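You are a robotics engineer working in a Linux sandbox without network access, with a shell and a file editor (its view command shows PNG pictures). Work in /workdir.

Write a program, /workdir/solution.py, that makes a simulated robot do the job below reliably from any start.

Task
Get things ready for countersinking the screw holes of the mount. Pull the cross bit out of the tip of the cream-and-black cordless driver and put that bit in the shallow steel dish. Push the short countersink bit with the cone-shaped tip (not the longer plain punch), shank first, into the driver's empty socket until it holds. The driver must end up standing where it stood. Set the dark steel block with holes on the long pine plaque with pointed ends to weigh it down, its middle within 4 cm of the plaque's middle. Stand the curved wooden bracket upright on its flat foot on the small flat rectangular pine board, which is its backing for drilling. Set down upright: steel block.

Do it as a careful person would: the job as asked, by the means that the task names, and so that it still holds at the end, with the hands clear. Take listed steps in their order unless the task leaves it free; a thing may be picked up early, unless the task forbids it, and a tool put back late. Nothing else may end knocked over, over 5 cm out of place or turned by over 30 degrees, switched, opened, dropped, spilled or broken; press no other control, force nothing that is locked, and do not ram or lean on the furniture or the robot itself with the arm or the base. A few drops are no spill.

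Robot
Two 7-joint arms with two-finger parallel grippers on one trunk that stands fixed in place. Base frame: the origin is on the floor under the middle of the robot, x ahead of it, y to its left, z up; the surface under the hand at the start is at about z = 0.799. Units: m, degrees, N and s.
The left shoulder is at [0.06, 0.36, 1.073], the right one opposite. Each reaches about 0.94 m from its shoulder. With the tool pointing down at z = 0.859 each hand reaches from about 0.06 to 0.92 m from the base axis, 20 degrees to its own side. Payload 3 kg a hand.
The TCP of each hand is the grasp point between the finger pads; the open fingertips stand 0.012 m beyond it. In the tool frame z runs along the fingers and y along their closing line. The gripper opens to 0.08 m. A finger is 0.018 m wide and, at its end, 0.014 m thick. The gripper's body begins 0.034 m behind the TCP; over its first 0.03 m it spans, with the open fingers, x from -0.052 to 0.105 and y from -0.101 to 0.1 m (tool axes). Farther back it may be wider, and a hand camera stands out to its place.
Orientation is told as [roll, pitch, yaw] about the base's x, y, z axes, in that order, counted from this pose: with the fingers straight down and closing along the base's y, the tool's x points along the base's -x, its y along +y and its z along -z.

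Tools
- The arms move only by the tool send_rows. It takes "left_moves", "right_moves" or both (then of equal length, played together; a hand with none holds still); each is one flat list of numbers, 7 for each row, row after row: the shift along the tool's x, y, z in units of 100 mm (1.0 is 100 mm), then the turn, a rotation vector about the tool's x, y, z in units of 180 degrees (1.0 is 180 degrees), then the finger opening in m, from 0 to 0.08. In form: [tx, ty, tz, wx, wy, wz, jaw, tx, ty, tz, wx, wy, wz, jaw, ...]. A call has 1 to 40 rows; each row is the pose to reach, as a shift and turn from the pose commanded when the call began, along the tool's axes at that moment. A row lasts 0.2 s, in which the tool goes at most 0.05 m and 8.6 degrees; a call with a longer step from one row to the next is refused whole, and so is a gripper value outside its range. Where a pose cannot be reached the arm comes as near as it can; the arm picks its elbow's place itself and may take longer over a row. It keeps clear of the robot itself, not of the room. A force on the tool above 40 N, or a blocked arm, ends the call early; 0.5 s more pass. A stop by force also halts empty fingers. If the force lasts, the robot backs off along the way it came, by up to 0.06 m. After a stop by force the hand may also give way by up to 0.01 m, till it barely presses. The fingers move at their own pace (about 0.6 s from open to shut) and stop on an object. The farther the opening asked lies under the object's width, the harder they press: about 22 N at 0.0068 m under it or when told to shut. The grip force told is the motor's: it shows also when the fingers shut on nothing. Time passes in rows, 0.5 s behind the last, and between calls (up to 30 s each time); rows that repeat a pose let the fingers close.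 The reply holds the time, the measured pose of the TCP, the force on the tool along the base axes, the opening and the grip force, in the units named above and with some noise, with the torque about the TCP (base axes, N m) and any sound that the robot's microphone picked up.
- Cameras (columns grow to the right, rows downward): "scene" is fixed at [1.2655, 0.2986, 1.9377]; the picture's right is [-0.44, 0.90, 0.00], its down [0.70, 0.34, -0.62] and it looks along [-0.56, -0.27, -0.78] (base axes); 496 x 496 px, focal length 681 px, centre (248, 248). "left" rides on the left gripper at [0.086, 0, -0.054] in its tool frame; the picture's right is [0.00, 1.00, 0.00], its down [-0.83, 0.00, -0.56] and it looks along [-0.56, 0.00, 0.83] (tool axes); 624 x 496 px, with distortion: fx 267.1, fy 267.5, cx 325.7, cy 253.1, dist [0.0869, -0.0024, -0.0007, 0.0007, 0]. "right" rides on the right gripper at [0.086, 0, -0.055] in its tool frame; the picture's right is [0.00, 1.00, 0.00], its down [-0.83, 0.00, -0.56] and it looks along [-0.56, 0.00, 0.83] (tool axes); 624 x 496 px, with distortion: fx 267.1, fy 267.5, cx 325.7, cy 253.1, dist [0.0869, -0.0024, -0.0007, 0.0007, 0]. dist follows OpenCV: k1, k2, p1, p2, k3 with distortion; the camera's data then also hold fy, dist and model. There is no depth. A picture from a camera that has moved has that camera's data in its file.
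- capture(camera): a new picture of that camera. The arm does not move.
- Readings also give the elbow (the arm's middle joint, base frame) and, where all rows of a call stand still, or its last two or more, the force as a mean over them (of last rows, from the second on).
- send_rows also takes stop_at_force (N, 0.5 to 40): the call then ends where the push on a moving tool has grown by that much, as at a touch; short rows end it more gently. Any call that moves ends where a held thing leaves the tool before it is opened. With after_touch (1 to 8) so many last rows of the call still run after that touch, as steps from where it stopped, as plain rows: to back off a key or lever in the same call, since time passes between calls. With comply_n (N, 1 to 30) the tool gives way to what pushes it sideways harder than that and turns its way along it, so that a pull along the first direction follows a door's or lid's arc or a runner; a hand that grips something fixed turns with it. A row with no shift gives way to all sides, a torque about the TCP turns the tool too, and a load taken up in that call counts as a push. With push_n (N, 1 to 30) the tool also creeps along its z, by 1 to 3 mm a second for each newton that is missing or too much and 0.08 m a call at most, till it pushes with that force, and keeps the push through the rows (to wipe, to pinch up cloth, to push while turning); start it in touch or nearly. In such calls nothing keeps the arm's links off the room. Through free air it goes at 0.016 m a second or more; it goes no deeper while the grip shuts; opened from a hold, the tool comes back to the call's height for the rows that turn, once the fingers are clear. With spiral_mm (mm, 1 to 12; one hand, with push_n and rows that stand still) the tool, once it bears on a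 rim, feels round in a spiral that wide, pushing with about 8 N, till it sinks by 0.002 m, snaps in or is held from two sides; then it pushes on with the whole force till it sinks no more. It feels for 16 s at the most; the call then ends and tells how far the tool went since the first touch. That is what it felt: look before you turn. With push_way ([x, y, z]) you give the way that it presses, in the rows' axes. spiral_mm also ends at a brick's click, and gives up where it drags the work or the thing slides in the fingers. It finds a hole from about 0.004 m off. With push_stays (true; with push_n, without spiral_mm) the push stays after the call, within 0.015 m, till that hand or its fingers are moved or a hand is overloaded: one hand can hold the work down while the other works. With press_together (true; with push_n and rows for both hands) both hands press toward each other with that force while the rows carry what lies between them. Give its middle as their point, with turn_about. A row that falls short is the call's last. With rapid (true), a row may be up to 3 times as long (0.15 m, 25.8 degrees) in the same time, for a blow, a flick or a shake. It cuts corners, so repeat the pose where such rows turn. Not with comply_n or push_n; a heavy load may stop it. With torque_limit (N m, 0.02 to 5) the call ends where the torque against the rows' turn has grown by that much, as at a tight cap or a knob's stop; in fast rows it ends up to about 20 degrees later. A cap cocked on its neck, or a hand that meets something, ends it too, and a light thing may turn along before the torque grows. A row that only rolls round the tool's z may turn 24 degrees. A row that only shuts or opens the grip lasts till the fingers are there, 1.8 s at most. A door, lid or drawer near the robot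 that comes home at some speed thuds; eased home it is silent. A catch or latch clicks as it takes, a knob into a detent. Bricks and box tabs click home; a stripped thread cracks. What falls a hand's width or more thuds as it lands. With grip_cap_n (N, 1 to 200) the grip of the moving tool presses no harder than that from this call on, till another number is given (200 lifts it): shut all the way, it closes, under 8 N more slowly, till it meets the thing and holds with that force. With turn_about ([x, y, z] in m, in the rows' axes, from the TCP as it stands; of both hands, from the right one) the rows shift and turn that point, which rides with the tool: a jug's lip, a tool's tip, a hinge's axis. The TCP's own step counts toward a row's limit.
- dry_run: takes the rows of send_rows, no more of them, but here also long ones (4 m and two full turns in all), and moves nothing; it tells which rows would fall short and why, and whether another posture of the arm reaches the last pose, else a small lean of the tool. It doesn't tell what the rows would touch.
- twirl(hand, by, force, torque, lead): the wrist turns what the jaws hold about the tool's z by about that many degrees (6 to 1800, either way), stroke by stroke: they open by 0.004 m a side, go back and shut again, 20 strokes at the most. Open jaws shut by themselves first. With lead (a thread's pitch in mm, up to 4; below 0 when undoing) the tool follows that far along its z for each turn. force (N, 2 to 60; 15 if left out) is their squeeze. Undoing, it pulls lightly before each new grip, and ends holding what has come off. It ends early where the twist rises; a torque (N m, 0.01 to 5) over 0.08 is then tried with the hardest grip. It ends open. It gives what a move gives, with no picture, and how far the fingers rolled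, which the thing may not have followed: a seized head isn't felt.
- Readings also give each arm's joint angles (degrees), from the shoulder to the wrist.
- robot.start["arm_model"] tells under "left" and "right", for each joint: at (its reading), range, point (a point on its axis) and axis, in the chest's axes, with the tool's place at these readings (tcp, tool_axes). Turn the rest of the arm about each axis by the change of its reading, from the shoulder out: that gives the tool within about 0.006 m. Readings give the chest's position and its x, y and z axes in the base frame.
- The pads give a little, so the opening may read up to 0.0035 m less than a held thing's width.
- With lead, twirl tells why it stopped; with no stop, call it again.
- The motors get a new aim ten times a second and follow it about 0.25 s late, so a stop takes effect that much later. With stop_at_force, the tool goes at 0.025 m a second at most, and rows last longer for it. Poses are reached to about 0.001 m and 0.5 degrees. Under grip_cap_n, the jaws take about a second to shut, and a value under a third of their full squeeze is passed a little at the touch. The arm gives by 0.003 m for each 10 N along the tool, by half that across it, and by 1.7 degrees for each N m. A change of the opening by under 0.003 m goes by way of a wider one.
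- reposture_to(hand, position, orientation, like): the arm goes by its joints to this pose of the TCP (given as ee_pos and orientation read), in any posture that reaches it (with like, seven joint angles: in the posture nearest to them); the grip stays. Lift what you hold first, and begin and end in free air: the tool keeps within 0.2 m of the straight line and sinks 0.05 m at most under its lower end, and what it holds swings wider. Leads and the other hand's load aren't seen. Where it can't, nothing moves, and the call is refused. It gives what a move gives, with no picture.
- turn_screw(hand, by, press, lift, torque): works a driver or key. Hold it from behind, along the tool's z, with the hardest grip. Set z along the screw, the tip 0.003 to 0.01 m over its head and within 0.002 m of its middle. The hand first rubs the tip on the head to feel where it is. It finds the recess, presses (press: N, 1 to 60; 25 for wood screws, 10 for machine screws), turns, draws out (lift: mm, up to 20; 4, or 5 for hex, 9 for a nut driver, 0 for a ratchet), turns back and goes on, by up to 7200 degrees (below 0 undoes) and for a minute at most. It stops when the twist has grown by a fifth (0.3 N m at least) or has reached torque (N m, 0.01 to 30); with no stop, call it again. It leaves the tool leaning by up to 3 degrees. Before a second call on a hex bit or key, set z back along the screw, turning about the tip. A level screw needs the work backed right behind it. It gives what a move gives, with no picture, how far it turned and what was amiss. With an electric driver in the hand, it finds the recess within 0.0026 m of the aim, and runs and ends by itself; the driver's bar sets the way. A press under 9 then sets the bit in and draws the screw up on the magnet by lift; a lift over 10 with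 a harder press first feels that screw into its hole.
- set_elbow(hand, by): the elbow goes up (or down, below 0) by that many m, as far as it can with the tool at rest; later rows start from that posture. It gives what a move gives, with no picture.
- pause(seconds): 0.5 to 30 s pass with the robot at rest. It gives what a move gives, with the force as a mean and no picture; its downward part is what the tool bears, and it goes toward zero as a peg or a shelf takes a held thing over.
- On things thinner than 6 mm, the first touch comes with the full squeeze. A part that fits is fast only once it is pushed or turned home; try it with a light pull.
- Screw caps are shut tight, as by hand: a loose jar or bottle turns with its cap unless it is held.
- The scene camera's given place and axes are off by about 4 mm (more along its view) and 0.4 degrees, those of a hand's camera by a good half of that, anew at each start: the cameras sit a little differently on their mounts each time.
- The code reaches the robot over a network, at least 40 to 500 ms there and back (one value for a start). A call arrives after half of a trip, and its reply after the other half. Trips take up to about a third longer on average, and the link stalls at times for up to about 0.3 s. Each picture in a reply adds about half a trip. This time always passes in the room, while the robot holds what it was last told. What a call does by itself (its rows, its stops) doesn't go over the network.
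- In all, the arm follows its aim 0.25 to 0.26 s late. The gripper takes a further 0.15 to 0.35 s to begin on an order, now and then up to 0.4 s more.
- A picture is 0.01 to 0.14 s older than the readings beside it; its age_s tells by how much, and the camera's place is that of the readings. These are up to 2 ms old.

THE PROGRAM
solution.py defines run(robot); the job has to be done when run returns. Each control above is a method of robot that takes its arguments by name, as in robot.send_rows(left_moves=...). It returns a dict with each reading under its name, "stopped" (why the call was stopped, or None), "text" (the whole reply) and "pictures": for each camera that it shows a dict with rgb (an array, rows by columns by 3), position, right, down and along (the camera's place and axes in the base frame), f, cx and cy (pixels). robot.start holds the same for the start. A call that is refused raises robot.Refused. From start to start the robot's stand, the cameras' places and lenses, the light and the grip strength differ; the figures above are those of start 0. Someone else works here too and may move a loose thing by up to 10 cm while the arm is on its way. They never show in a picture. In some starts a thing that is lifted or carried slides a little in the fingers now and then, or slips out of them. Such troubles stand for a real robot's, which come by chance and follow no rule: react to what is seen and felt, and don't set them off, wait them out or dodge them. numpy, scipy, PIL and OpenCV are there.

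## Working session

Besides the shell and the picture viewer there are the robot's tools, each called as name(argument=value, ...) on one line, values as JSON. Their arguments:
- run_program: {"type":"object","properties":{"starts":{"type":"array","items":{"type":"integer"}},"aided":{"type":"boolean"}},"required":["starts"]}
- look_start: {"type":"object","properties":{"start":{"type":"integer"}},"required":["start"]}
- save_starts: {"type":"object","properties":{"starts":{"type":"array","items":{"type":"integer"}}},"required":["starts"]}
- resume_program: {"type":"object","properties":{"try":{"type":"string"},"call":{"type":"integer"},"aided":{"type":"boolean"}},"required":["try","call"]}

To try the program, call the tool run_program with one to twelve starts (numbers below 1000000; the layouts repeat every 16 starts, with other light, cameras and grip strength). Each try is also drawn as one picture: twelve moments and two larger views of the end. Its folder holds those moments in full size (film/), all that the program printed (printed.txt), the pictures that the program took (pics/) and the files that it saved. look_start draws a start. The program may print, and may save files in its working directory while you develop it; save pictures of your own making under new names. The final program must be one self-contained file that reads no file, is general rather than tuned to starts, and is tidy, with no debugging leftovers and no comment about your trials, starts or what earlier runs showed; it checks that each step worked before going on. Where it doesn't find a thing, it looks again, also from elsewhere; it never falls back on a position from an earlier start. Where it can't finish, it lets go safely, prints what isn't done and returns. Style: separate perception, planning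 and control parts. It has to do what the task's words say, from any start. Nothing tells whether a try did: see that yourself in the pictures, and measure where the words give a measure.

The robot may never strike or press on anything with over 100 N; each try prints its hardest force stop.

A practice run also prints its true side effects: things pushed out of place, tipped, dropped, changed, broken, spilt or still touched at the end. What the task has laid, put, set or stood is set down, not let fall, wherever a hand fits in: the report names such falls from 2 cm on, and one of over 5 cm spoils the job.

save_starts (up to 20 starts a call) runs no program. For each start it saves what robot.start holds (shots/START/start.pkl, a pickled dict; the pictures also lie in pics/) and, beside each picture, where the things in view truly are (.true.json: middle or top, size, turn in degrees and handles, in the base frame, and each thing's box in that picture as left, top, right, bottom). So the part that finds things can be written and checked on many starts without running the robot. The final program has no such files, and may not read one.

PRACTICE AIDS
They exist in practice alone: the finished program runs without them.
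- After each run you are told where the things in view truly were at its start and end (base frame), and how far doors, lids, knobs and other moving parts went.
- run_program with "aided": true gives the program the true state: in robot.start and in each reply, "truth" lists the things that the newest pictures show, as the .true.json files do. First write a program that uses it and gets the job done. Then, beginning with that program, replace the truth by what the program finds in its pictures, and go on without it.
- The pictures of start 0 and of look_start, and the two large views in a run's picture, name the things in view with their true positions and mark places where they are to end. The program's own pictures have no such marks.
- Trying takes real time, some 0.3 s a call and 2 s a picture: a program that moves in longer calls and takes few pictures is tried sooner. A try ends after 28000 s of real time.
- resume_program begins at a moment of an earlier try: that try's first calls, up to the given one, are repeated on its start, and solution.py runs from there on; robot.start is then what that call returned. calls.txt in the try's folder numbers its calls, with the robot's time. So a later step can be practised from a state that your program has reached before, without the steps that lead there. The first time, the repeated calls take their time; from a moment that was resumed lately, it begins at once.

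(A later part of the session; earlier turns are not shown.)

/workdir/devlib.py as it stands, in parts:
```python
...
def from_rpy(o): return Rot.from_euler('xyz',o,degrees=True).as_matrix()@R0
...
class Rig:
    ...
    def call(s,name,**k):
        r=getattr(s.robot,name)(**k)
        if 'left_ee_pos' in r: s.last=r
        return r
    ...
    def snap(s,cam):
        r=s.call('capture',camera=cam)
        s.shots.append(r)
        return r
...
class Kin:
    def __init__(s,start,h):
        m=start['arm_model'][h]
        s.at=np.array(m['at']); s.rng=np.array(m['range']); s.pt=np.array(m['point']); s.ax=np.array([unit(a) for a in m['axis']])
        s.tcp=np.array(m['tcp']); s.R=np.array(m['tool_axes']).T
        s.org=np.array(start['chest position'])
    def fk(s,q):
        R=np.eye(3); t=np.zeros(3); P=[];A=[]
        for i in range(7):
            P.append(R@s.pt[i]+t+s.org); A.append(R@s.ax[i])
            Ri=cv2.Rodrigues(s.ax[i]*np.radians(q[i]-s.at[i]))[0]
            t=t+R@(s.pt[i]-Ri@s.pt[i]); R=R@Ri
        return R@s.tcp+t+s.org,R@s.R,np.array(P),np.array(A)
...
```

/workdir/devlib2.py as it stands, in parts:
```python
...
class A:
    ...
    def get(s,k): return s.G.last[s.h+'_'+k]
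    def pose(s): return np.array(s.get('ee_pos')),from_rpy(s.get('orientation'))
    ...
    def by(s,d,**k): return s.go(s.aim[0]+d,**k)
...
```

View /workdir/view/a.png

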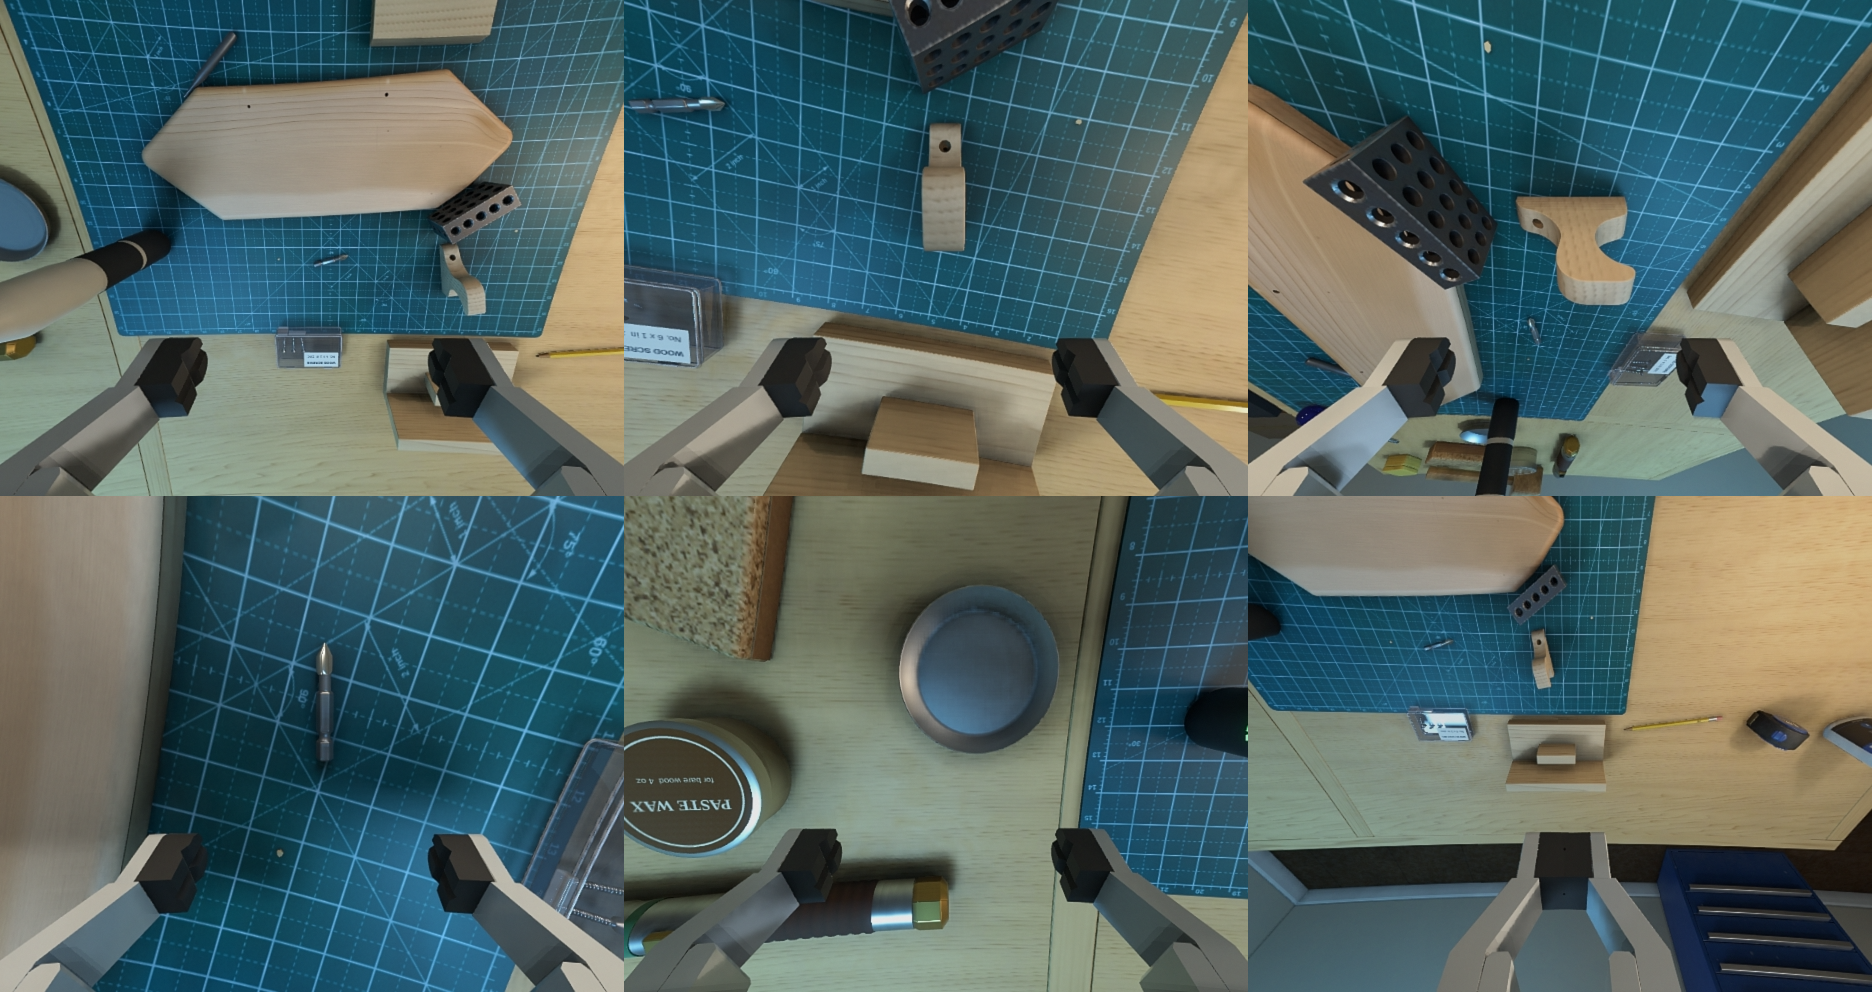

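View /workdir/view/b.png

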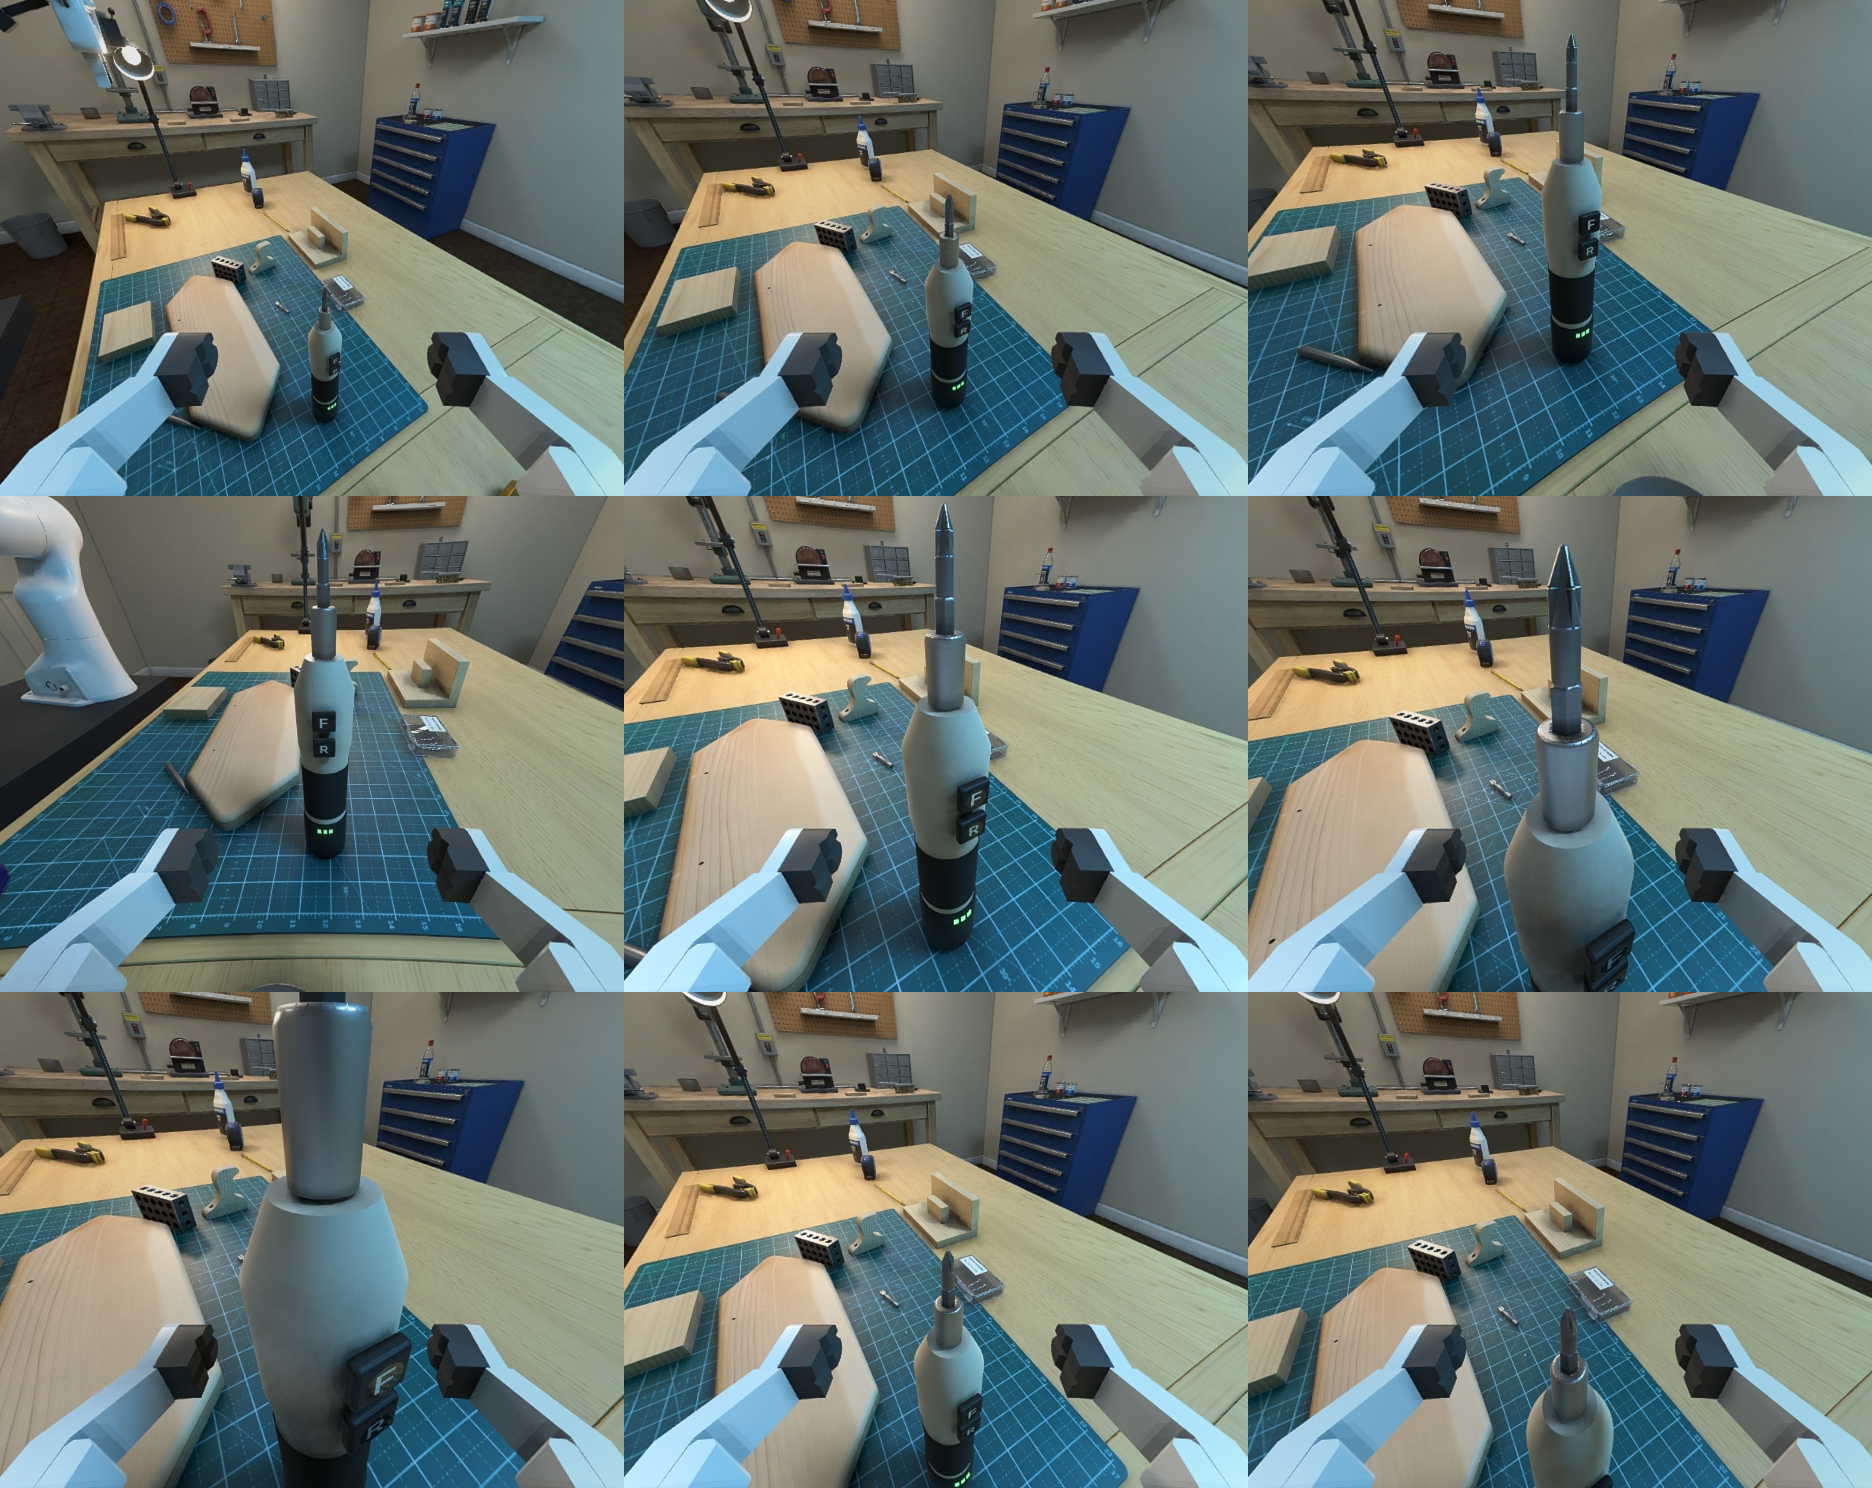

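```bash
mkdir -p /workdir/dv && cd /workdir && cat > dv/geo.py <<'E'
import sys; sys.path.insert(0,'/workdir')
from devlib import *
def proj(pic,P,off=np.zeros(3)):
    A=np.array([pic['right'],pic['down'],pic['along']]); c=(P-np.array(pic['position'])-off)@A.T
    x,y=c[...,0]/c[...,2],c[...,1]/c[...,2]; k1,k2,p1,p2,_=pic['dist']; r=x*x+y*y; g=1+k1*r+k2*r*r
    return pic['f']*(x*g+2*p1*x*y+p2*(r+2*x*x))+pic['cx'],pic['fy']*(y*g+p1*(r+2*y*y)+2*p2*x*y)+pic['cy']
def rect(pic,o,a,b,ra,rb,ppm,off=np.zeros(3),grid=5,gain=1):
    s=np.arange(ra[0],ra[1],1/ppm); t=np.arange(rb[1],rb[0],-1/ppm)
    P=np.array(o)+(s[None,:,None]*np.array(a)+t[:,None,None]*np.array(b))/1000
    u,v=proj(pic,P,off); im=cv2.remap(pic['rgb'],u.astype(np.float32),v.astype(np.float32),cv2.INTER_CUBIC)
    im=np.clip(im.astype(float)*gain,0,255).astype(np.uint8)
    for x in range(int(np.ceil(ra[0]/grid))*grid,ra[1],grid):
        for y in range(int(np.ceil(rb[0]/grid))*grid,rb[1],grid):
            cv2.circle(im,(int(round((x-ra[0])*ppm)),int(round((rb[1]-y)*ppm))),1,(255,0,0) if x and y else (255,255,0),-1)
        if x%(2*grid)==0: cv2.putText(im,str(x),(int((x-ra[0])*ppm)-8,12),0,0.4,(255,255,255),1)
    for y in range(int(np.ceil(rb[0]/grid))*grid,rb[1],grid):
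        if y%(2*grid)==0: cv2.putText(im,str(y),(0,int((rb[1]-y)*ppm)+4),0,0.4,(255,255,255),1)
    return im
def sheet(ims,out,cols):
    h=max(i.shape[0] for i in ims); w=max(i.shape[1] for i in ims); M=np.zeros((h*((len(ims)+cols-1)//cols),w*cols,3),np.uint8)
    for k,i in enumerate(ims): M[k//cols*h:k//cols*h+i.shape[0],k%cols*w:k%cols*w+i.shape[1]]=i
    cv2.imwrite(out,M[...,::-1])
E
python - <<'E'
import sys; sys.path.insert(0,'/workdir/dv')
from geo import *
d=pickle.load(open('geo2.pkl','rb'))
ims=[]
for k in('jawL0.0','jawL0.04','jawR0.0','jawR0.04'):
    p,R=d[k]['pose']; j=d[k]['jaw']; print(j, R.T@(np.array(d[k]['pic']['position'])-p))
    ims.append(rect(d[k]['pic'],p+R@[0.009,0,0],R[:,1],R[:,2],(-45,45),(-30,20),10,gain=1.6))
sheet(ims,'view/a.png',2)
E
```

```text
0.0001 [ 0.0847 -0.0002 -0.054 ]
0.0399 [ 0.0847 -0.0002 -0.054 ]
0.0 [ 0.0857  0.0009 -0.0549]
0.0402 [ 0.0857  0.0009 -0.0549]
```

View /workdir/view/a.png

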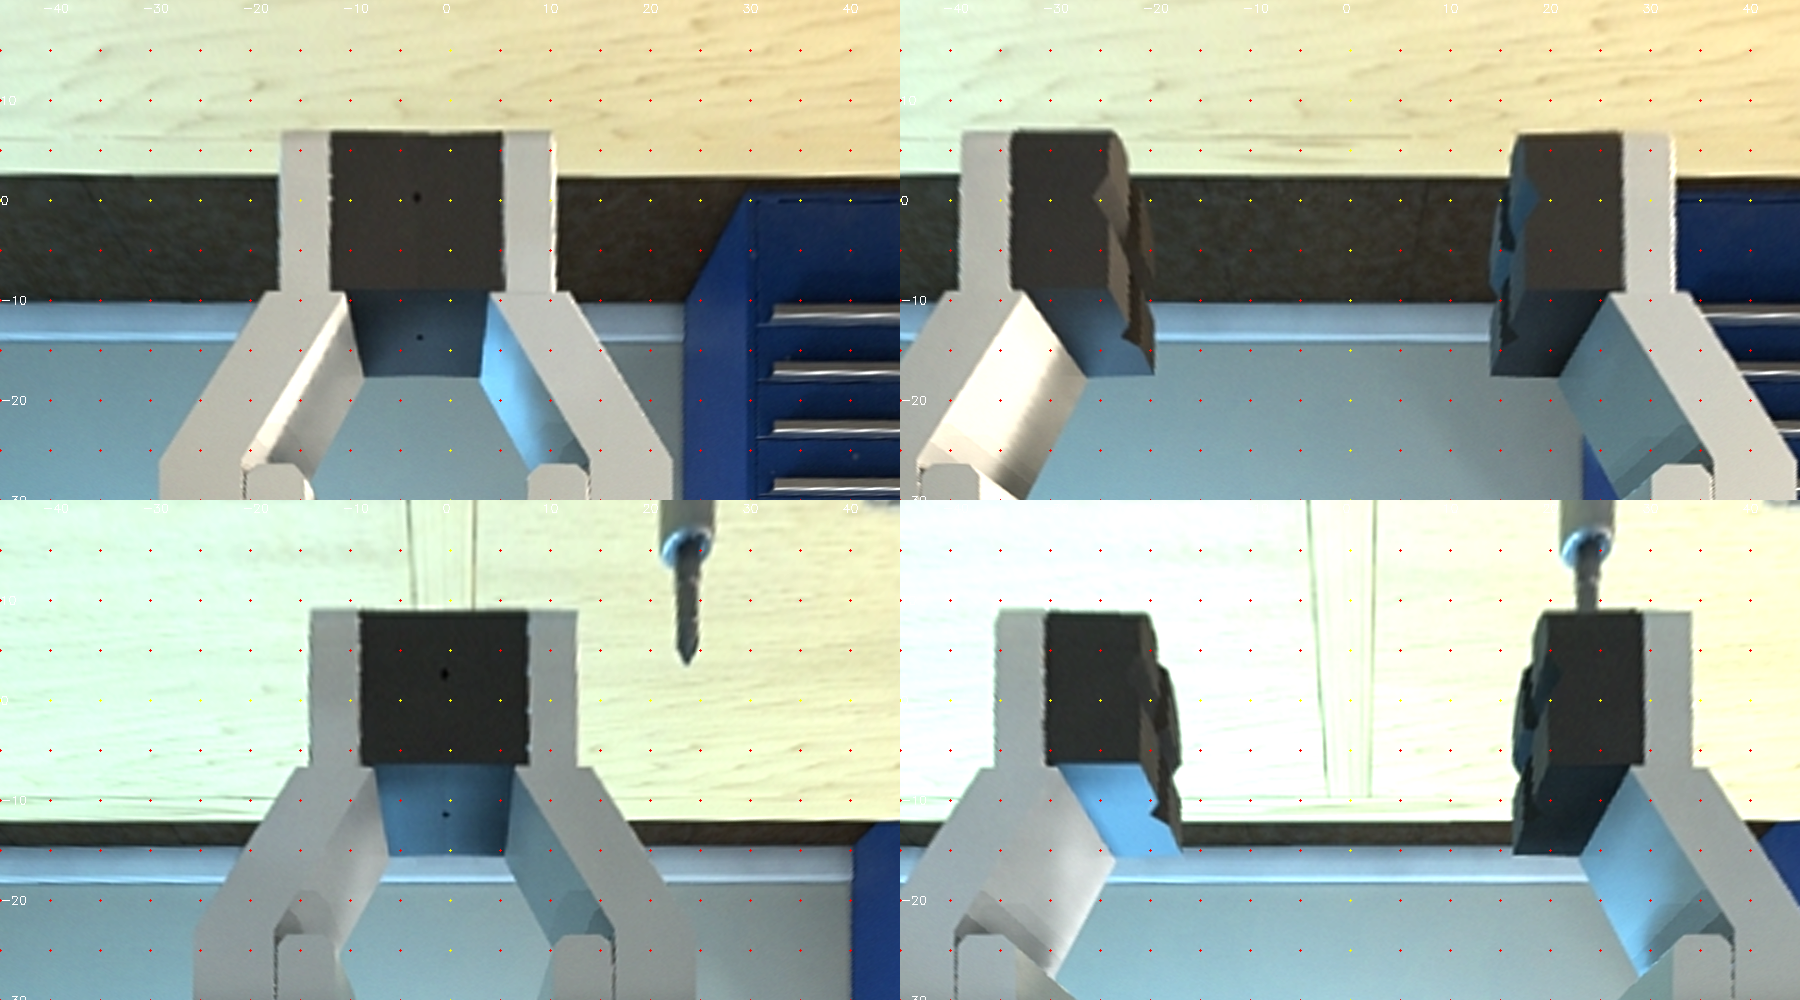

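```bash
cd /workdir && python - <<'E'
import sys; sys.path.insert(0,'/workdir/dv')
from geo import *
ims=[]
for h in('left','right'):
    acc=[]
    for s in range(16):
        st=pickle.load(open(f'shots/{s}/start.pkl','rb')); p=np.array(st[h+'_ee_pos']); R=from_rpy(st[h+'_orientation']); pic=st['pictures'][h]
        A=np.array([pic['right'],pic['down'],pic['along']])@R
        print(h,s,(R.T@(np.array(pic['position'])-p)*1000).round(1),A[2].round(3),A[0].round(3),st[h+'_opening'])  if s<6 else 0
        im=rect(pic,p+R@[0.009,0,0],R[:,1],R[:,2],(-65,-30),(-22,16),6,gain=1.5)
        im2=rect(pic,p+R@[0.009,0,0],R[:,1],R[:,2],(30,65),(-22,16),6,gain=1.5)
        if s<8: ims.append(np.hstack([im,im2]))
sheet(ims,'view/a.png',4)
E
```

```text
left 0 [ 86.3  -0.3 -53.8] [-0.562  0.001  0.827] [0.001 1.    0.   ] 0.0798
left 1 [ 86.9   0.4 -54.1] [-0.562 -0.     0.827] [-0.001  1.    -0.   ] 0.0801
left 2 [ 84.8   0.  -53.9] [-0.561 -0.001  0.828] [-0.001  1.     0.001] 0.0802
left 3 [ 84.8   0.5 -54. ] [-0.562 -0.001  0.827] [0.001 1.    0.001] 0.0802
left 4 [ 86.4  -0.2 -54. ] [-0.562  0.     0.827] [-0.     1.    -0.001] 0.0797
left 5 [ 86.   1. -54.] [-0.563 -0.001  0.826] [-0.001  1.     0.   ] 0.08
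right 0 [ 85.3  -0.5 -54.9] [-0.562  0.001  0.827] [ 0.002  1.    -0.   ] 0.0799
right 1 [ 85.7  -0.9 -55.3] [-0.562 -0.     0.827] [-0.001  1.    -0.   ] 0.0801
right 2 [ 85.7   1.  -54.9] [-0.561 -0.001  0.828] [-0.001  1.     0.001] 0.0802
right 3 [ 86.2   0.6 -55. ] [-0.561 -0.002  0.828] [-0.     1.     0.002] 0.0799
right 4 [ 85.4  -0.4 -55.1] [-0.562  0.     0.827] [-0.  1. -0.] 0.0798
right 5 [ 86.4  -0.3 -54.8] [-0.563 -0.001  0.826] [-0.     1.     0.001] 0.0802
```

View /workdir/view/a.png

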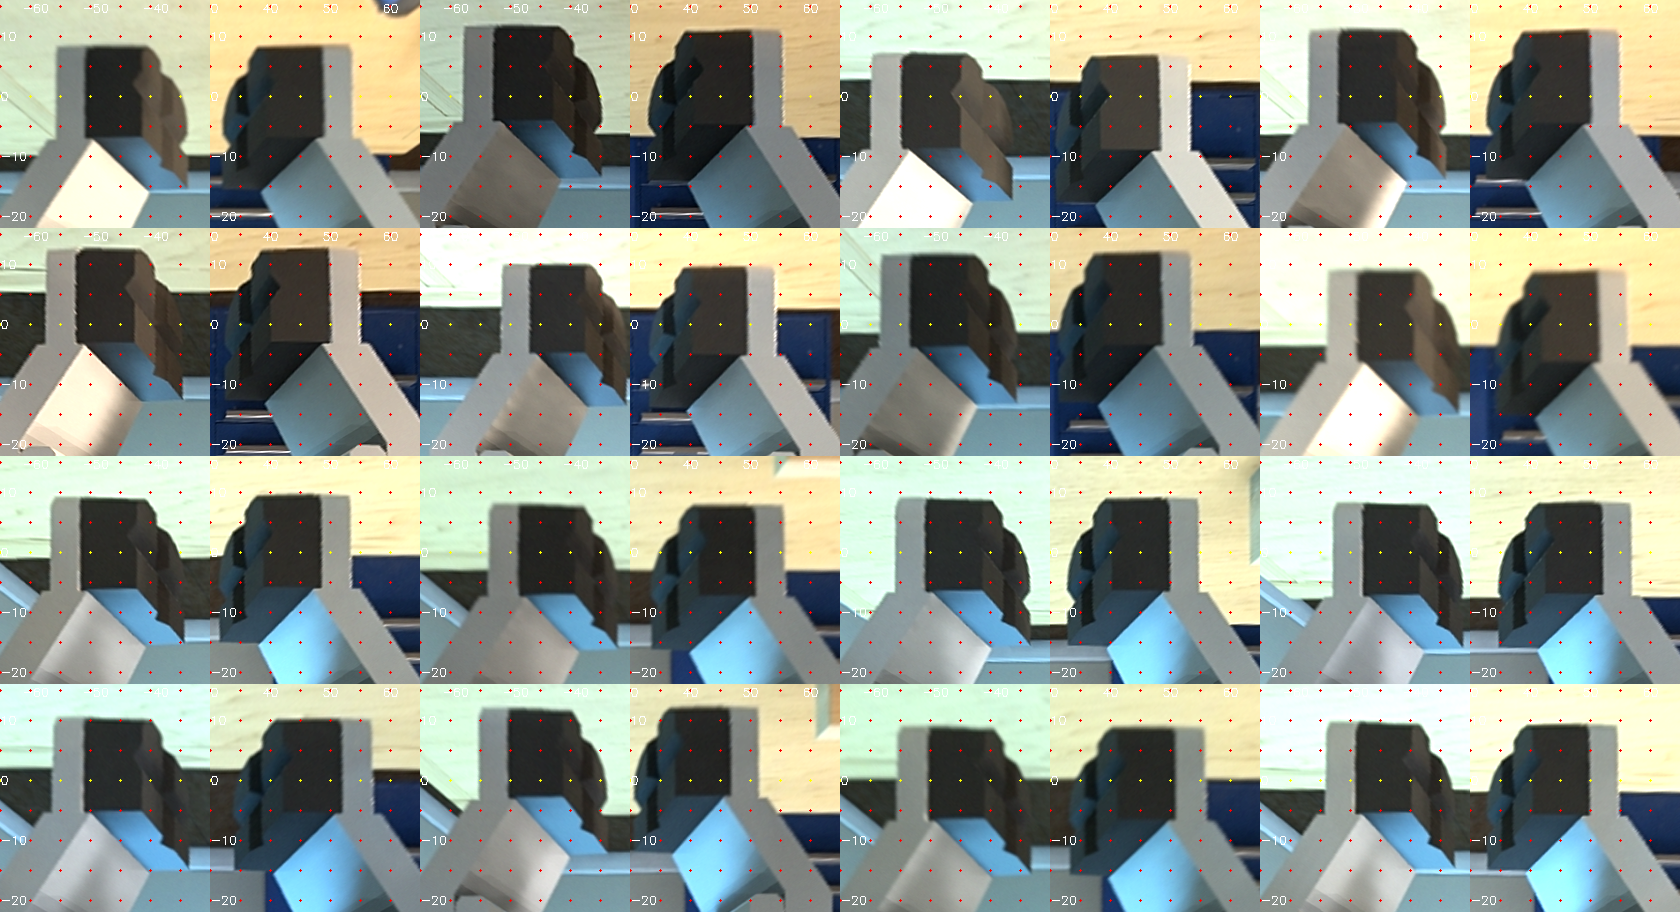

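```bash
mkdir -p /workdir/src && cd /workdir && cat > src/a_head.py <<'E'
"""Get things ready for countersinking: swap the driver's bit, weigh the plaque down, stand the bracket on its board.

The file has four parts: perception (shapes matched against the hand cameras' pictures), planning (postures and
free space), control (moves of one arm) and the job (the steps, each with its check and its retries).
"""
import warnings
from dataclasses import dataclass, field

import cv2
import numpy as np
from scipy.spatial.transform import Rotation

UP = np.array([0.0, 0.0, 1.0])
TOOL_DOWN = np.diag([-1.0, 1.0, -1.0])
TABLE_Z = 0.799
MAT_Z = TABLE_Z + 0.003
FINGERTIP = 0.012


def unit(vector):
    return vector / np.linalg.norm(vector, axis=-1, keepdims=True)


def heading(azimuth):
    """The level unit vector at this azimuth."""
    angle = np.radians(azimuth)
    return np.array([np.cos(angle), np.sin(angle), 0.0])


def azimuth_of(vector):
    return float(np.degrees(np.arctan2(vector[1], vector[0])))


def turn(axis, degrees):
    return Rotation.from_rotvec(np.radians(degrees) * np.asarray(axis, float)).as_matrix()


def wrap(angle, period=360.0):
    return (angle + period / 2) % period - period / 2


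def angle_between(first, second):
    return np.degrees(Rotation.from_matrix(first.T @ second).magnitude())


def grid(*axes):
    """All combinations of the values along the axes, one to a row."""
    return np.stack(np.meshgrid(*axes, indexing="ij"), -1).reshape(-1, len(axes))

E
cat > src/b_view.py <<'E'

# ======================================================================================================================
# Perception
# ======================================================================================================================

def sigmoid(value):
    return 0.5 + 0.5 * np.tanh(value / 2)


class View:
    """A picture with its camera. It projects points and tells which edges and colours lie there."""

    def __init__(self, picture, offset=(0.0, 0.0, 0.0), opening=None):
        self.axes = np.array([picture["right"], picture["down"], picture["along"]], np.float32)
        self.origin = (np.array(picture["position"]) + offset).astype(np.float32)
        self.focal = (picture["f"], picture.get("fy", picture["f"]))
        self.centre = (picture["cx"], picture["cy"])
        self.lens = tuple(picture.get("dist", (0, 0, 0, 0))[:4])
        self.rgb = np.asarray(picture["rgb"], np.float32)
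        self.clear = np.ones(self.rgb.shape[:2], np.float32)
        if opening is not None:
            self._mask_fingers(opening)
        self._layers = {}

    def _mask_fingers(self, opening):
        gap = int(max(0.0, opening / 2 - 0.008) * self.focal[0] / 0.1)
        top, middle = int(self.centre[1] + 0.27 * self.focal[1]), int(self.centre[0])
        self.clear[top:, :middle - gap] = self.clear[top:, middle + gap:] = 0

    def local(self, points):
        return (np.asarray(points, np.float32) - self.origin) @ self.axes.T

    def pixels(self, local):
        """Columns and rows of points given in the camera's axes."""
        depth = np.maximum(local[..., 2], 1e-4)
        x, y = np.clip(local[..., 0] / depth, -2, 2), np.clip(local[..., 1] / depth, -2, 2)
        k1, k2, p1, p2 = self.lens
        square = x * x + y * y
        gain = 1 + square * (k1 + k2 * square) + 2 * (p1 * y + p2 * x)
        return (self.focal[0] * (x * gain + p2 * square) + self.centre[0],
                self.focal[1] * (y * gain + p1 * square) + self.centre[1])

    def scale(self, point):
        """Pixels to the metre at this point."""
        return self.focal[0] / max(float(np.linalg.norm(point - self.origin)), 0.02)

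    def sample(self, name, blur, local):
        """A layer's values at the points, with a last channel that is 1 where the picture shows them."""
        blur = 2 ** (round(2 * np.log2(max(blur, 0.5))) / 2)
        if (name, blur) not in self._layers:
            layer = cv2.GaussianBlur(self._layer(name), (0, 0), blur)
            self._layers[name, blur] = np.dstack([layer, np.ones_like(self.clear)]) * self.clear[..., None]
        columns, rows = self.pixels(local)
        return cv2.remap(self._layers[name, blur], columns.astype(np.float32), rows.astype(np.float32),
                         cv2.INTER_LINEAR)

    def _layer(self, name):
        if name not in self._layers:
            self._layers[name] = getattr(self, "_" + name)().astype(np.float32)
        return self._layers[name]

    def _colour(self):
        """Lightness, redness and blueness as logarithms, so that shade changes the first alone."""
        red, green, blue = np.log(cv2.GaussianBlur(self.rgb, (0, 0), 0.7) + 10).transpose(2, 0, 1)
        return np.dstack([(red + green + blue) / 3, red - green, blue - green])

    def _solid(self):
        """Whatever is not the teal mat or one of the lines printed on it."""
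        redness = cv2.morphologyEx(self._layer("colour")[..., 1], cv2.MORPH_OPEN, np.ones((3, 3)))
        return sigmoid((redness + 0.42) / 0.06)

    def _dark(self):
        return self._layer("solid") * sigmoid((np.log(88) - self._layer("colour")[..., 0]) / 0.12)

    def _pale(self):
        lightness, redness, _ = self._layer("colour").transpose(2, 0, 1)
        return sigmoid((redness + 0.25) / 0.05) * sigmoid((lightness - np.log(75)) / 0.12)

    def _steel(self):
        return sigmoid((self._layer("colour")[..., 2] + 0.06) / 0.04)

    def _edges(self, knee=0.07):
        """The edges' strength, saturated, times the cosine and sine of twice their normals' angle."""
        colour = self._layer("colour") * np.float32([1.0, 1.3, 1.0])
        dx, dy = (cv2.Scharr(colour, -1, *order) / 32 for order in ((1, 0), (0, 1)))
        xx, yy, xy = (dx * dx).sum(2), (dy * dy).sum(2), (dx * dy).sum(2)
        return np.dstack([xx - yy, 2 * xy]) / (xx + yy + knee ** 2)[..., None]

    def _outlines(self):
        """The edges without the mat's print."""
        return self._layer("edges") * cv2.dilate(self._layer("solid"), np.ones((5, 5)))[..., None]


@dataclass
class Shape:
    """Edge samples and colour patches of a thing, in its own axes.

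    A row of edges holds a point, its tangent, the normals of the two faces that meet there (it shows if either is
    turned to the camera) and a radius (not zero for the outline of a round part whose axis the point is on).
    """
    edges: np.ndarray
    patches: list = field(default_factory=list)
    period: float = 360.0
    layer: str = "outlines"


def line(start, end, spacing, faces=np.zeros(6), radii=(0.0, 0.0)):
    start, end = np.asarray(start, float), np.asarray(end, float)
    count = max(1, round(np.linalg.norm(end - start) / spacing))
    return [[*(start + share * (end - start)), *unit(end - start), *faces, radii[0] + share * (radii[1] - radii[0])]
            for share in (np.arange(count) + 0.5) / count]


def circle(centre, radius, count, wall=False):
    """A level circle; on a wall, only the half that is turned to the camera shows."""
    return [[*(centre + radius * heading(angle)), *heading(angle + 90), *np.tile(heading(angle), 2) * wall, 0.0]
            for angle in np.arange(count) * 360 / count]


def prism(corners, depth, spacing, side_edges=True):
    """The edges of a flat polygon drawn out along depth; its corners run anticlockwise about that direction."""
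    corners, depth = np.asarray(corners, float), np.asarray(depth, float)
    sides = unit(np.cross(np.roll(corners, -1, 0) - corners, depth))
    edges = []
    for index, corner in enumerate(corners):
        following = corners[(index + 1) % len(corners)]
        edges += line(corner, following, spacing, np.r_[sides[index], -unit(depth)])
        edges += line(corner + depth, following + depth, spacing, np.r_[sides[index], unit(depth)])
        if side_edges and sides[index] @ sides[index - 1] < 0.3:
            edges += line(corner, corner + depth, spacing, np.r_[sides[index], sides[index - 1]])
    return edges


def lathe(profile, spacing):
    """The outline of an upright round part from its (height, radius) pairs."""
    return [row for (low, first), (high, second) in zip(profile, profile[1:]) if high - low > abs(first - second)
            for side in (1, -1) for row in line(low * UP, high * UP, spacing, radii=(side * first, side * second))]


def match(shape, views, places, axes, tolerance, stride=1):
    """How well the shape fits the views, from about 0 to 1, at each of the places with these axes."""
    edges = np.float32(shape.edges[::stride])
    point, tangent, first, second = (edges[:, index:index + 3] for index in (0, 3, 6, 9))
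    sums, counts = np.zeros((2, 1 + len(shape.patches), len(places)))
    for view in views:
        blur = tolerance * view.scale(places.mean(0))
        into = np.float32(np.swapaxes(view.axes @ axes, -1, -2))
        origin = view.local(places)[:, None]
        local, along = origin + point @ into, tangent @ into
        if edges[:, 12].any():
            local += edges[:, 12:] * unit(np.cross(along, local))
        facing = (((first @ into) * local).sum(-1) <= 0) | (((second @ into) * local).sum(-1) <= 0)
        du = along[..., 0] * local[..., 2] - along[..., 2] * local[..., 0]
        dv = along[..., 1] * local[..., 2] - along[..., 2] * local[..., 1]
        cosine, sine, shown = view.sample(shape.layer, blur, local).transpose(2, 0, 1)
        sums[0] += (facing * (cosine * (dv * dv - du * du) - 2 * sine * du * dv) / (du * du + dv * dv + 1e-12)).sum(1)
        counts[0] += np.maximum((facing * shown).sum(1), 0.7 * facing.sum(1) / len(views))
        for index, (name, points) in enumerate(shape.patches, 1):
            value, shown = view.sample(name, blur, origin + np.float32(points) @ into).transpose(2, 0, 1)
            sums[index] += value.sum(1)
            counts[index] += np.maximum(shown.sum(1), 0.3 * len(points) / len(views))
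    means = sums / np.maximum(counts, 1e-6)
    return means[0] * np.prod(0.25 + 0.75 * np.minimum(means[1:] / 0.8, 1), 0)


def climb(score, start, steps, rounds):
    """Hill climbing: score(trials, fineness) rates rows of parameters; the steps halve from round to round."""
    best, offsets = np.array(start, float), grid(*[(0, -step, step) if step else (0,) for step in steps])
    for fineness in 0.5 ** np.arange(rounds):
        for _ in range(6):
            trials = best + fineness * offsets
            scores = score(trials, fineness)
            best = trials[scores.argmax()]
            if scores.argmax() == 0:
                break
    return best, float(scores.max())

E
cat > dv/cal.py <<'E'
import sys; sys.path.insert(0,'/workdir/dv')
import geo, pickle
from geo import from_rpy
exec(open('/workdir/src/a_head.py').read()+open('/workdir/src/b_view.py').read())
def fingers(opening,g):
    x,t,b,tip,rear,sl,xb=g
    e=[]
    for s in(1,-1):
        P=lambda y,z,x=x:(x,s*(opening/2+y),z)
        e+=line(P(t,rear),P(t,tip),0.001)+line(P(b,rear),P(b,tip),0.002)+line(P(0.002,tip),P(b,tip),0.001)+line(P(0.001,rear),P(t-0.001,rear),0.001)
        e+=line(P(t-0.001,rear),P(t-0.001+sl,rear-0.015),0.002)+line(P(t-0.001,rear),P(t-0.001,rear,xb),0.002)
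    return Shape(np.array(e),layer='edges')
def cal(v,p,R,opening,g,start=None):
    sh=fingers(opening,g)
    sc=lambda T,f:match(sh,[v],p+T@R.T,R,0.0007*f)
    if start is None:
        T=grid(*[np.arange(-0.007,0.0071,0.001)]*3); start=T[sc(T,1).argmax()]
    return climb(sc,start,[0.0006]*3,4)
if __name__=='__main__':
    np.set_printoptions(precision=2,suppress=True,linewidth=200)
    S=[]
    for s in range(16):
        st=pickle.load(open(f'shots/{s}/start.pkl','rb'))
        for h in('left','right'): S.append((View(st['pictures'][h]),np.array(st[h+'_ee_pos']),from_rpy(st[h+'_orientation']),0.08))
    g=np.array([0.009,0.010,0.015,0.010,-0.006,0.009,-0.009])
    for it in range(3):
        F=[cal(*x,g) for x in S]; O=np.array([f[0] for f in F])
        print('g',g*1000,'mean',O.mean(0)*1000,'sd',O.std(0)*1000,'score',np.round([f[1] for f in F],2).min(),np.mean([f[1] for f in F]))
        for k in(2,3,5,6):
            c=g[k]+np.arange(-4,5)*0.0002*(3 if k==6 else 1); sc=[]
            for val in c:
                g2=g.copy(); g2[k]=val; sh=fingers(0.08,g2)
                sc.append(np.mean([match(sh,[v],(p+R@o)[None],R,0.0001)[0] for (v,p,R,_),o in zip(S,O)]))
            g[k]=c[np.argmax(sc)]
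    print(O[::2].mean(0)*1000,O[1::2].mean(0)*1000); print((O*1000).T)
    d=pickle.load(open('geo2.pkl','rb'))
    for k in d:
        if k!='start':
            o,s=cal(View(d[k]['pic']),*d[k]['pose'],d[k]['jaw'],g); print(k,d[k]['hand'],o*1000,round(s,2))
E
time python dv/cal.py
```

```text
g [ 9. 10. 15. 10. -6.  9. -9.] mean [-0.36 -0.06  0.39] sd [1.84 1.68 2.1 ] score 0.66 0.7088869999325464
g [ 9.  10.  15.   9.4 -6.   9.6 -8.4] mean [-0.34 -0.07  0.53] sd [1.83 1.69 2.1 ] score 0.7 0.7744631613454511
g [ 9.  10.  15.   9.2 -6.   9.4 -8.4] mean [-0.3  -0.07  0.56] sd [1.84 1.68 2.12] score 0.71 0.7801789141470385
[-0.29 -0.59  0.38] [-0.32  0.45  0.75]
[[-0.45  0.    2.23 -0.53  2.15  0.4   1.22 -0.15  1.55  2.23 -3.15 -2.45  1.22  0.78  0.07 -0.93  0.33 -3.55 -2.93  3.52  0.    0.7   0.78  1.07 -2.3  -2.77 -0.37  0.23 -4.08 -2.   -0.93 -1.63]
 [-1.07 -1.63 -1.15  1.07 -3.23 -0.55 -1.    2.   -1.22  0.3   1.3  -2.   -2.45  0.15  1.22  0.3   3.    0.55 -0.63  3.08 -2.   -1.07 -1.15  1.7  -1.78  2.15 -0.7  -1.3   2.85  2.3  -1.45  0.07]
 [-0.48  0.    0.15 -0.85 -4.08 -0.63  0.78 -0.93  2.   -0.78  3.15  5.    1.63 -1.   -0.23  1.   -2.77  4.    1.63 -1.3   0.78 -3.08 -0.07  2.23  1.45  0.78  0.    1.63  2.45  0.   -0.37  5.93]]
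jawL0.04 left [ 1.25 -3.3  -3.62] 0.73
jawR0.04 right [-0.7  -0.7   0.07] 0.74
jawL0.0 left [ 5.07 -0.85 -6.07] 0.46
jawR0.0 right [ 4.77 -3.   -3.85] 0.49
jawL0.08 left [ 1.93 -3.38 -4.08] 0.79
jawR0.08 right [ 0.33 -0.63 -0.7 ] 0.79
plaque left [ 1.63 -3.78 -3.78] 0.74
bracket top left [ 2.23 -3.48 -4.52] 0.71
bracket side left [ 3.3  -1.63 -4.37] 0.71
bit left [ 1.85 -2.38 -3.93] 0.84
dish right [ 0.07 -0.7  -0.45] 0.74
drv0 right [ 0.7 -2.   0.3] 0.8
drv1 right [ 0.55 -2.08  0.15] 0.79
drv2 right [ 0.7  -1.85  0.38] 0.79
drv3 right [ 0.45 -1.22  0.55] 0.79
drv4 right [ 0.63 -2.15  1.  ] 0.8
drv5 right [ 0.78 -2.15  0.85] 0.8
drv6 right [ 0.55 -1.7   0.07] 0.79
drv7 right [ 1.   -2.08  0.45] 0.79
drv8 right [ 0.55 -2.55  1.15] 0.8
real	0m7.528s
user	0m6.543s
sys	0m1.407s
```

```bash
cd /workdir && python - <<'E'
import sys; sys.path.insert(0,'/workdir/dv')
from geo import *
np.set_printoptions(precision=2,suppress=True,linewidth=200)
d=pickle.load(open('geo2.pkl','rb'))
for k in d:
    if k!='start':
        p,R=d[k]['pose']; pic=d[k]['pic']; A=np.array([pic['right'],pic['down'],pic['along']])@R
        w=Rot.from_matrix(A.T@np.array([[0,1,0],[-0.827,0,-0.562],[-0.562,0,0.827]])).as_rotvec(degrees=True)
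        print(k,R.T@(np.array(pic['position'])-p)*1000,w,p, pic['age_s'], [x for x in pic if x not in('rgb',)] if k=='bit' else '')
E
```

```text
jawL0.04 [ 84.7  -0.2 -54. ] [0.03 0.06 0.01] [0.65 0.26 1.2 ] 0.082 
jawR0.04 [ 85.7   0.9 -54.9] [0.04 0.05 0.07] [ 0.52 -0.24  1.16] 0.086 
jawL0.0 [ 84.7  -0.2 -54. ] [0.03 0.06 0.01] [0.65 0.26 1.2 ] 0.075 
jawR0.0 [ 85.7   0.9 -54.9] [0.04 0.05 0.07] [ 0.52 -0.24  1.16] 0.089 
jawL0.08 [ 84.7  -0.2 -54. ] [0.03 0.06 0.01] [0.65 0.26 1.2 ] 0.102 
jawR0.08 [ 85.7   0.9 -55. ] [0.04 0.05 0.07] [ 0.52 -0.24  1.16] 0.097 
plaque [ 84.45  -0.38 -53.69] [0.03 0.05 0.15] [0.61 0.05 1.08] 0.086 
bracket top [ 85.04  -0.23 -54.5 ] [-0.04  0.06  0.09] [0.74 0.23 0.92] 0.086 
bracket side [ 86.21   1.39 -54.17] [ 0.03 -0.06 -0.06] [0.68 0.23 0.92] 0.08 
bit [ 84.71   1.02 -53.74] [ 0.08 -0.04  0.11] [0.68 0.01 0.84] 0.091 ['position', 'right', 'down', 'along', 'f', 'cx', 'cy', 'fy', 'dist', 'model', 'age_s']
dish [ 85.51   0.79 -54.66] [ 0.07 -0.    0.03] [ 0.68 -0.35  0.92] 0.087 
drv0 [ 86.21  -0.61 -53.87] [ 0.07 -0.08 -0.02] [ 0.57 -0.31  1.15] 0.073 
drv1 [ 86.15  -0.59 -53.85] [-0.08 -0.2   0.11] [ 0.59 -0.27  1.03] 0.086 
drv2 [ 86.2   -0.5  -53.69] [-0.09 -0.14  0.05] [ 0.59 -0.27  0.95] 0.098 
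drv3 [ 85.85   0.14 -53.65] [-0.1  -0.04  0.08] [ 0.65 -0.29  0.95] 0.078 
drv4 [ 86.11  -0.62 -53.12] [ 0.05 -0.08  0.07] [ 0.62 -0.21  0.95] 0.072 
drv5 [ 86.3   -0.79 -53.23] [-0.04 -0.13  0.04] [ 0.65 -0.17  0.96] 0.083 
drv6 [ 86.08  -0.31 -54.01] [-0.08 -0.12  0.07] [ 0.65 -0.17  0.92] 0.071 
drv7 [ 86.35  -0.81 -53.85] [ 0.06  0.06 -0.06] [ 0.63 -0.21  1.03] 0.1 
drv8 [ 86.    -0.99 -52.93] [ 0.07 -0.1   0.07] [ 0.65 -0.18  1.03] 0.1 
```

```bash
cd /workdir && cat > solution.py <<'E'
import sys; sys.path.insert(0,'/workdir')
from devlib2 import *
import contextlib,io
np.set_printoptions(precision=1,suppress=True,linewidth=200)
def run(robot):
    G=Rig(robot); L=A(G,'left')
    def rel(r):
        p,R=L.pose(); return (np.array(r['pictures']['left']['position'])-p-R@[0.0858,0,-0.054])*1000
    p0=L.pose()[0]
    for d in([0,0,0],[-0.01,0,0],[-0.01,0,0],[-0.03,0,0],[-0.05,0,0],[0,0.02,0],[0,0.05,0],[0,0,-0.1],[0.1,-0.07,0.1]):
        L.by(np.array(d)); r=G.snap('left'); a=rel(r); e=(L.pose()[0]-L.aim[0])*1000
        G.call('pause',seconds=1); b=rel(r); r=G.snap('left'); c=rel(r)
        print(d,a,b,c,'ee-aim',e,(L.pose()[0]-L.aim[0])*1000,'fk-ee',(L.kin.fk(L.get('joint angles'))[0]-L.pose()[0])*1000)
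    print(G.last['text'])
E
```

```text
(no output)
```

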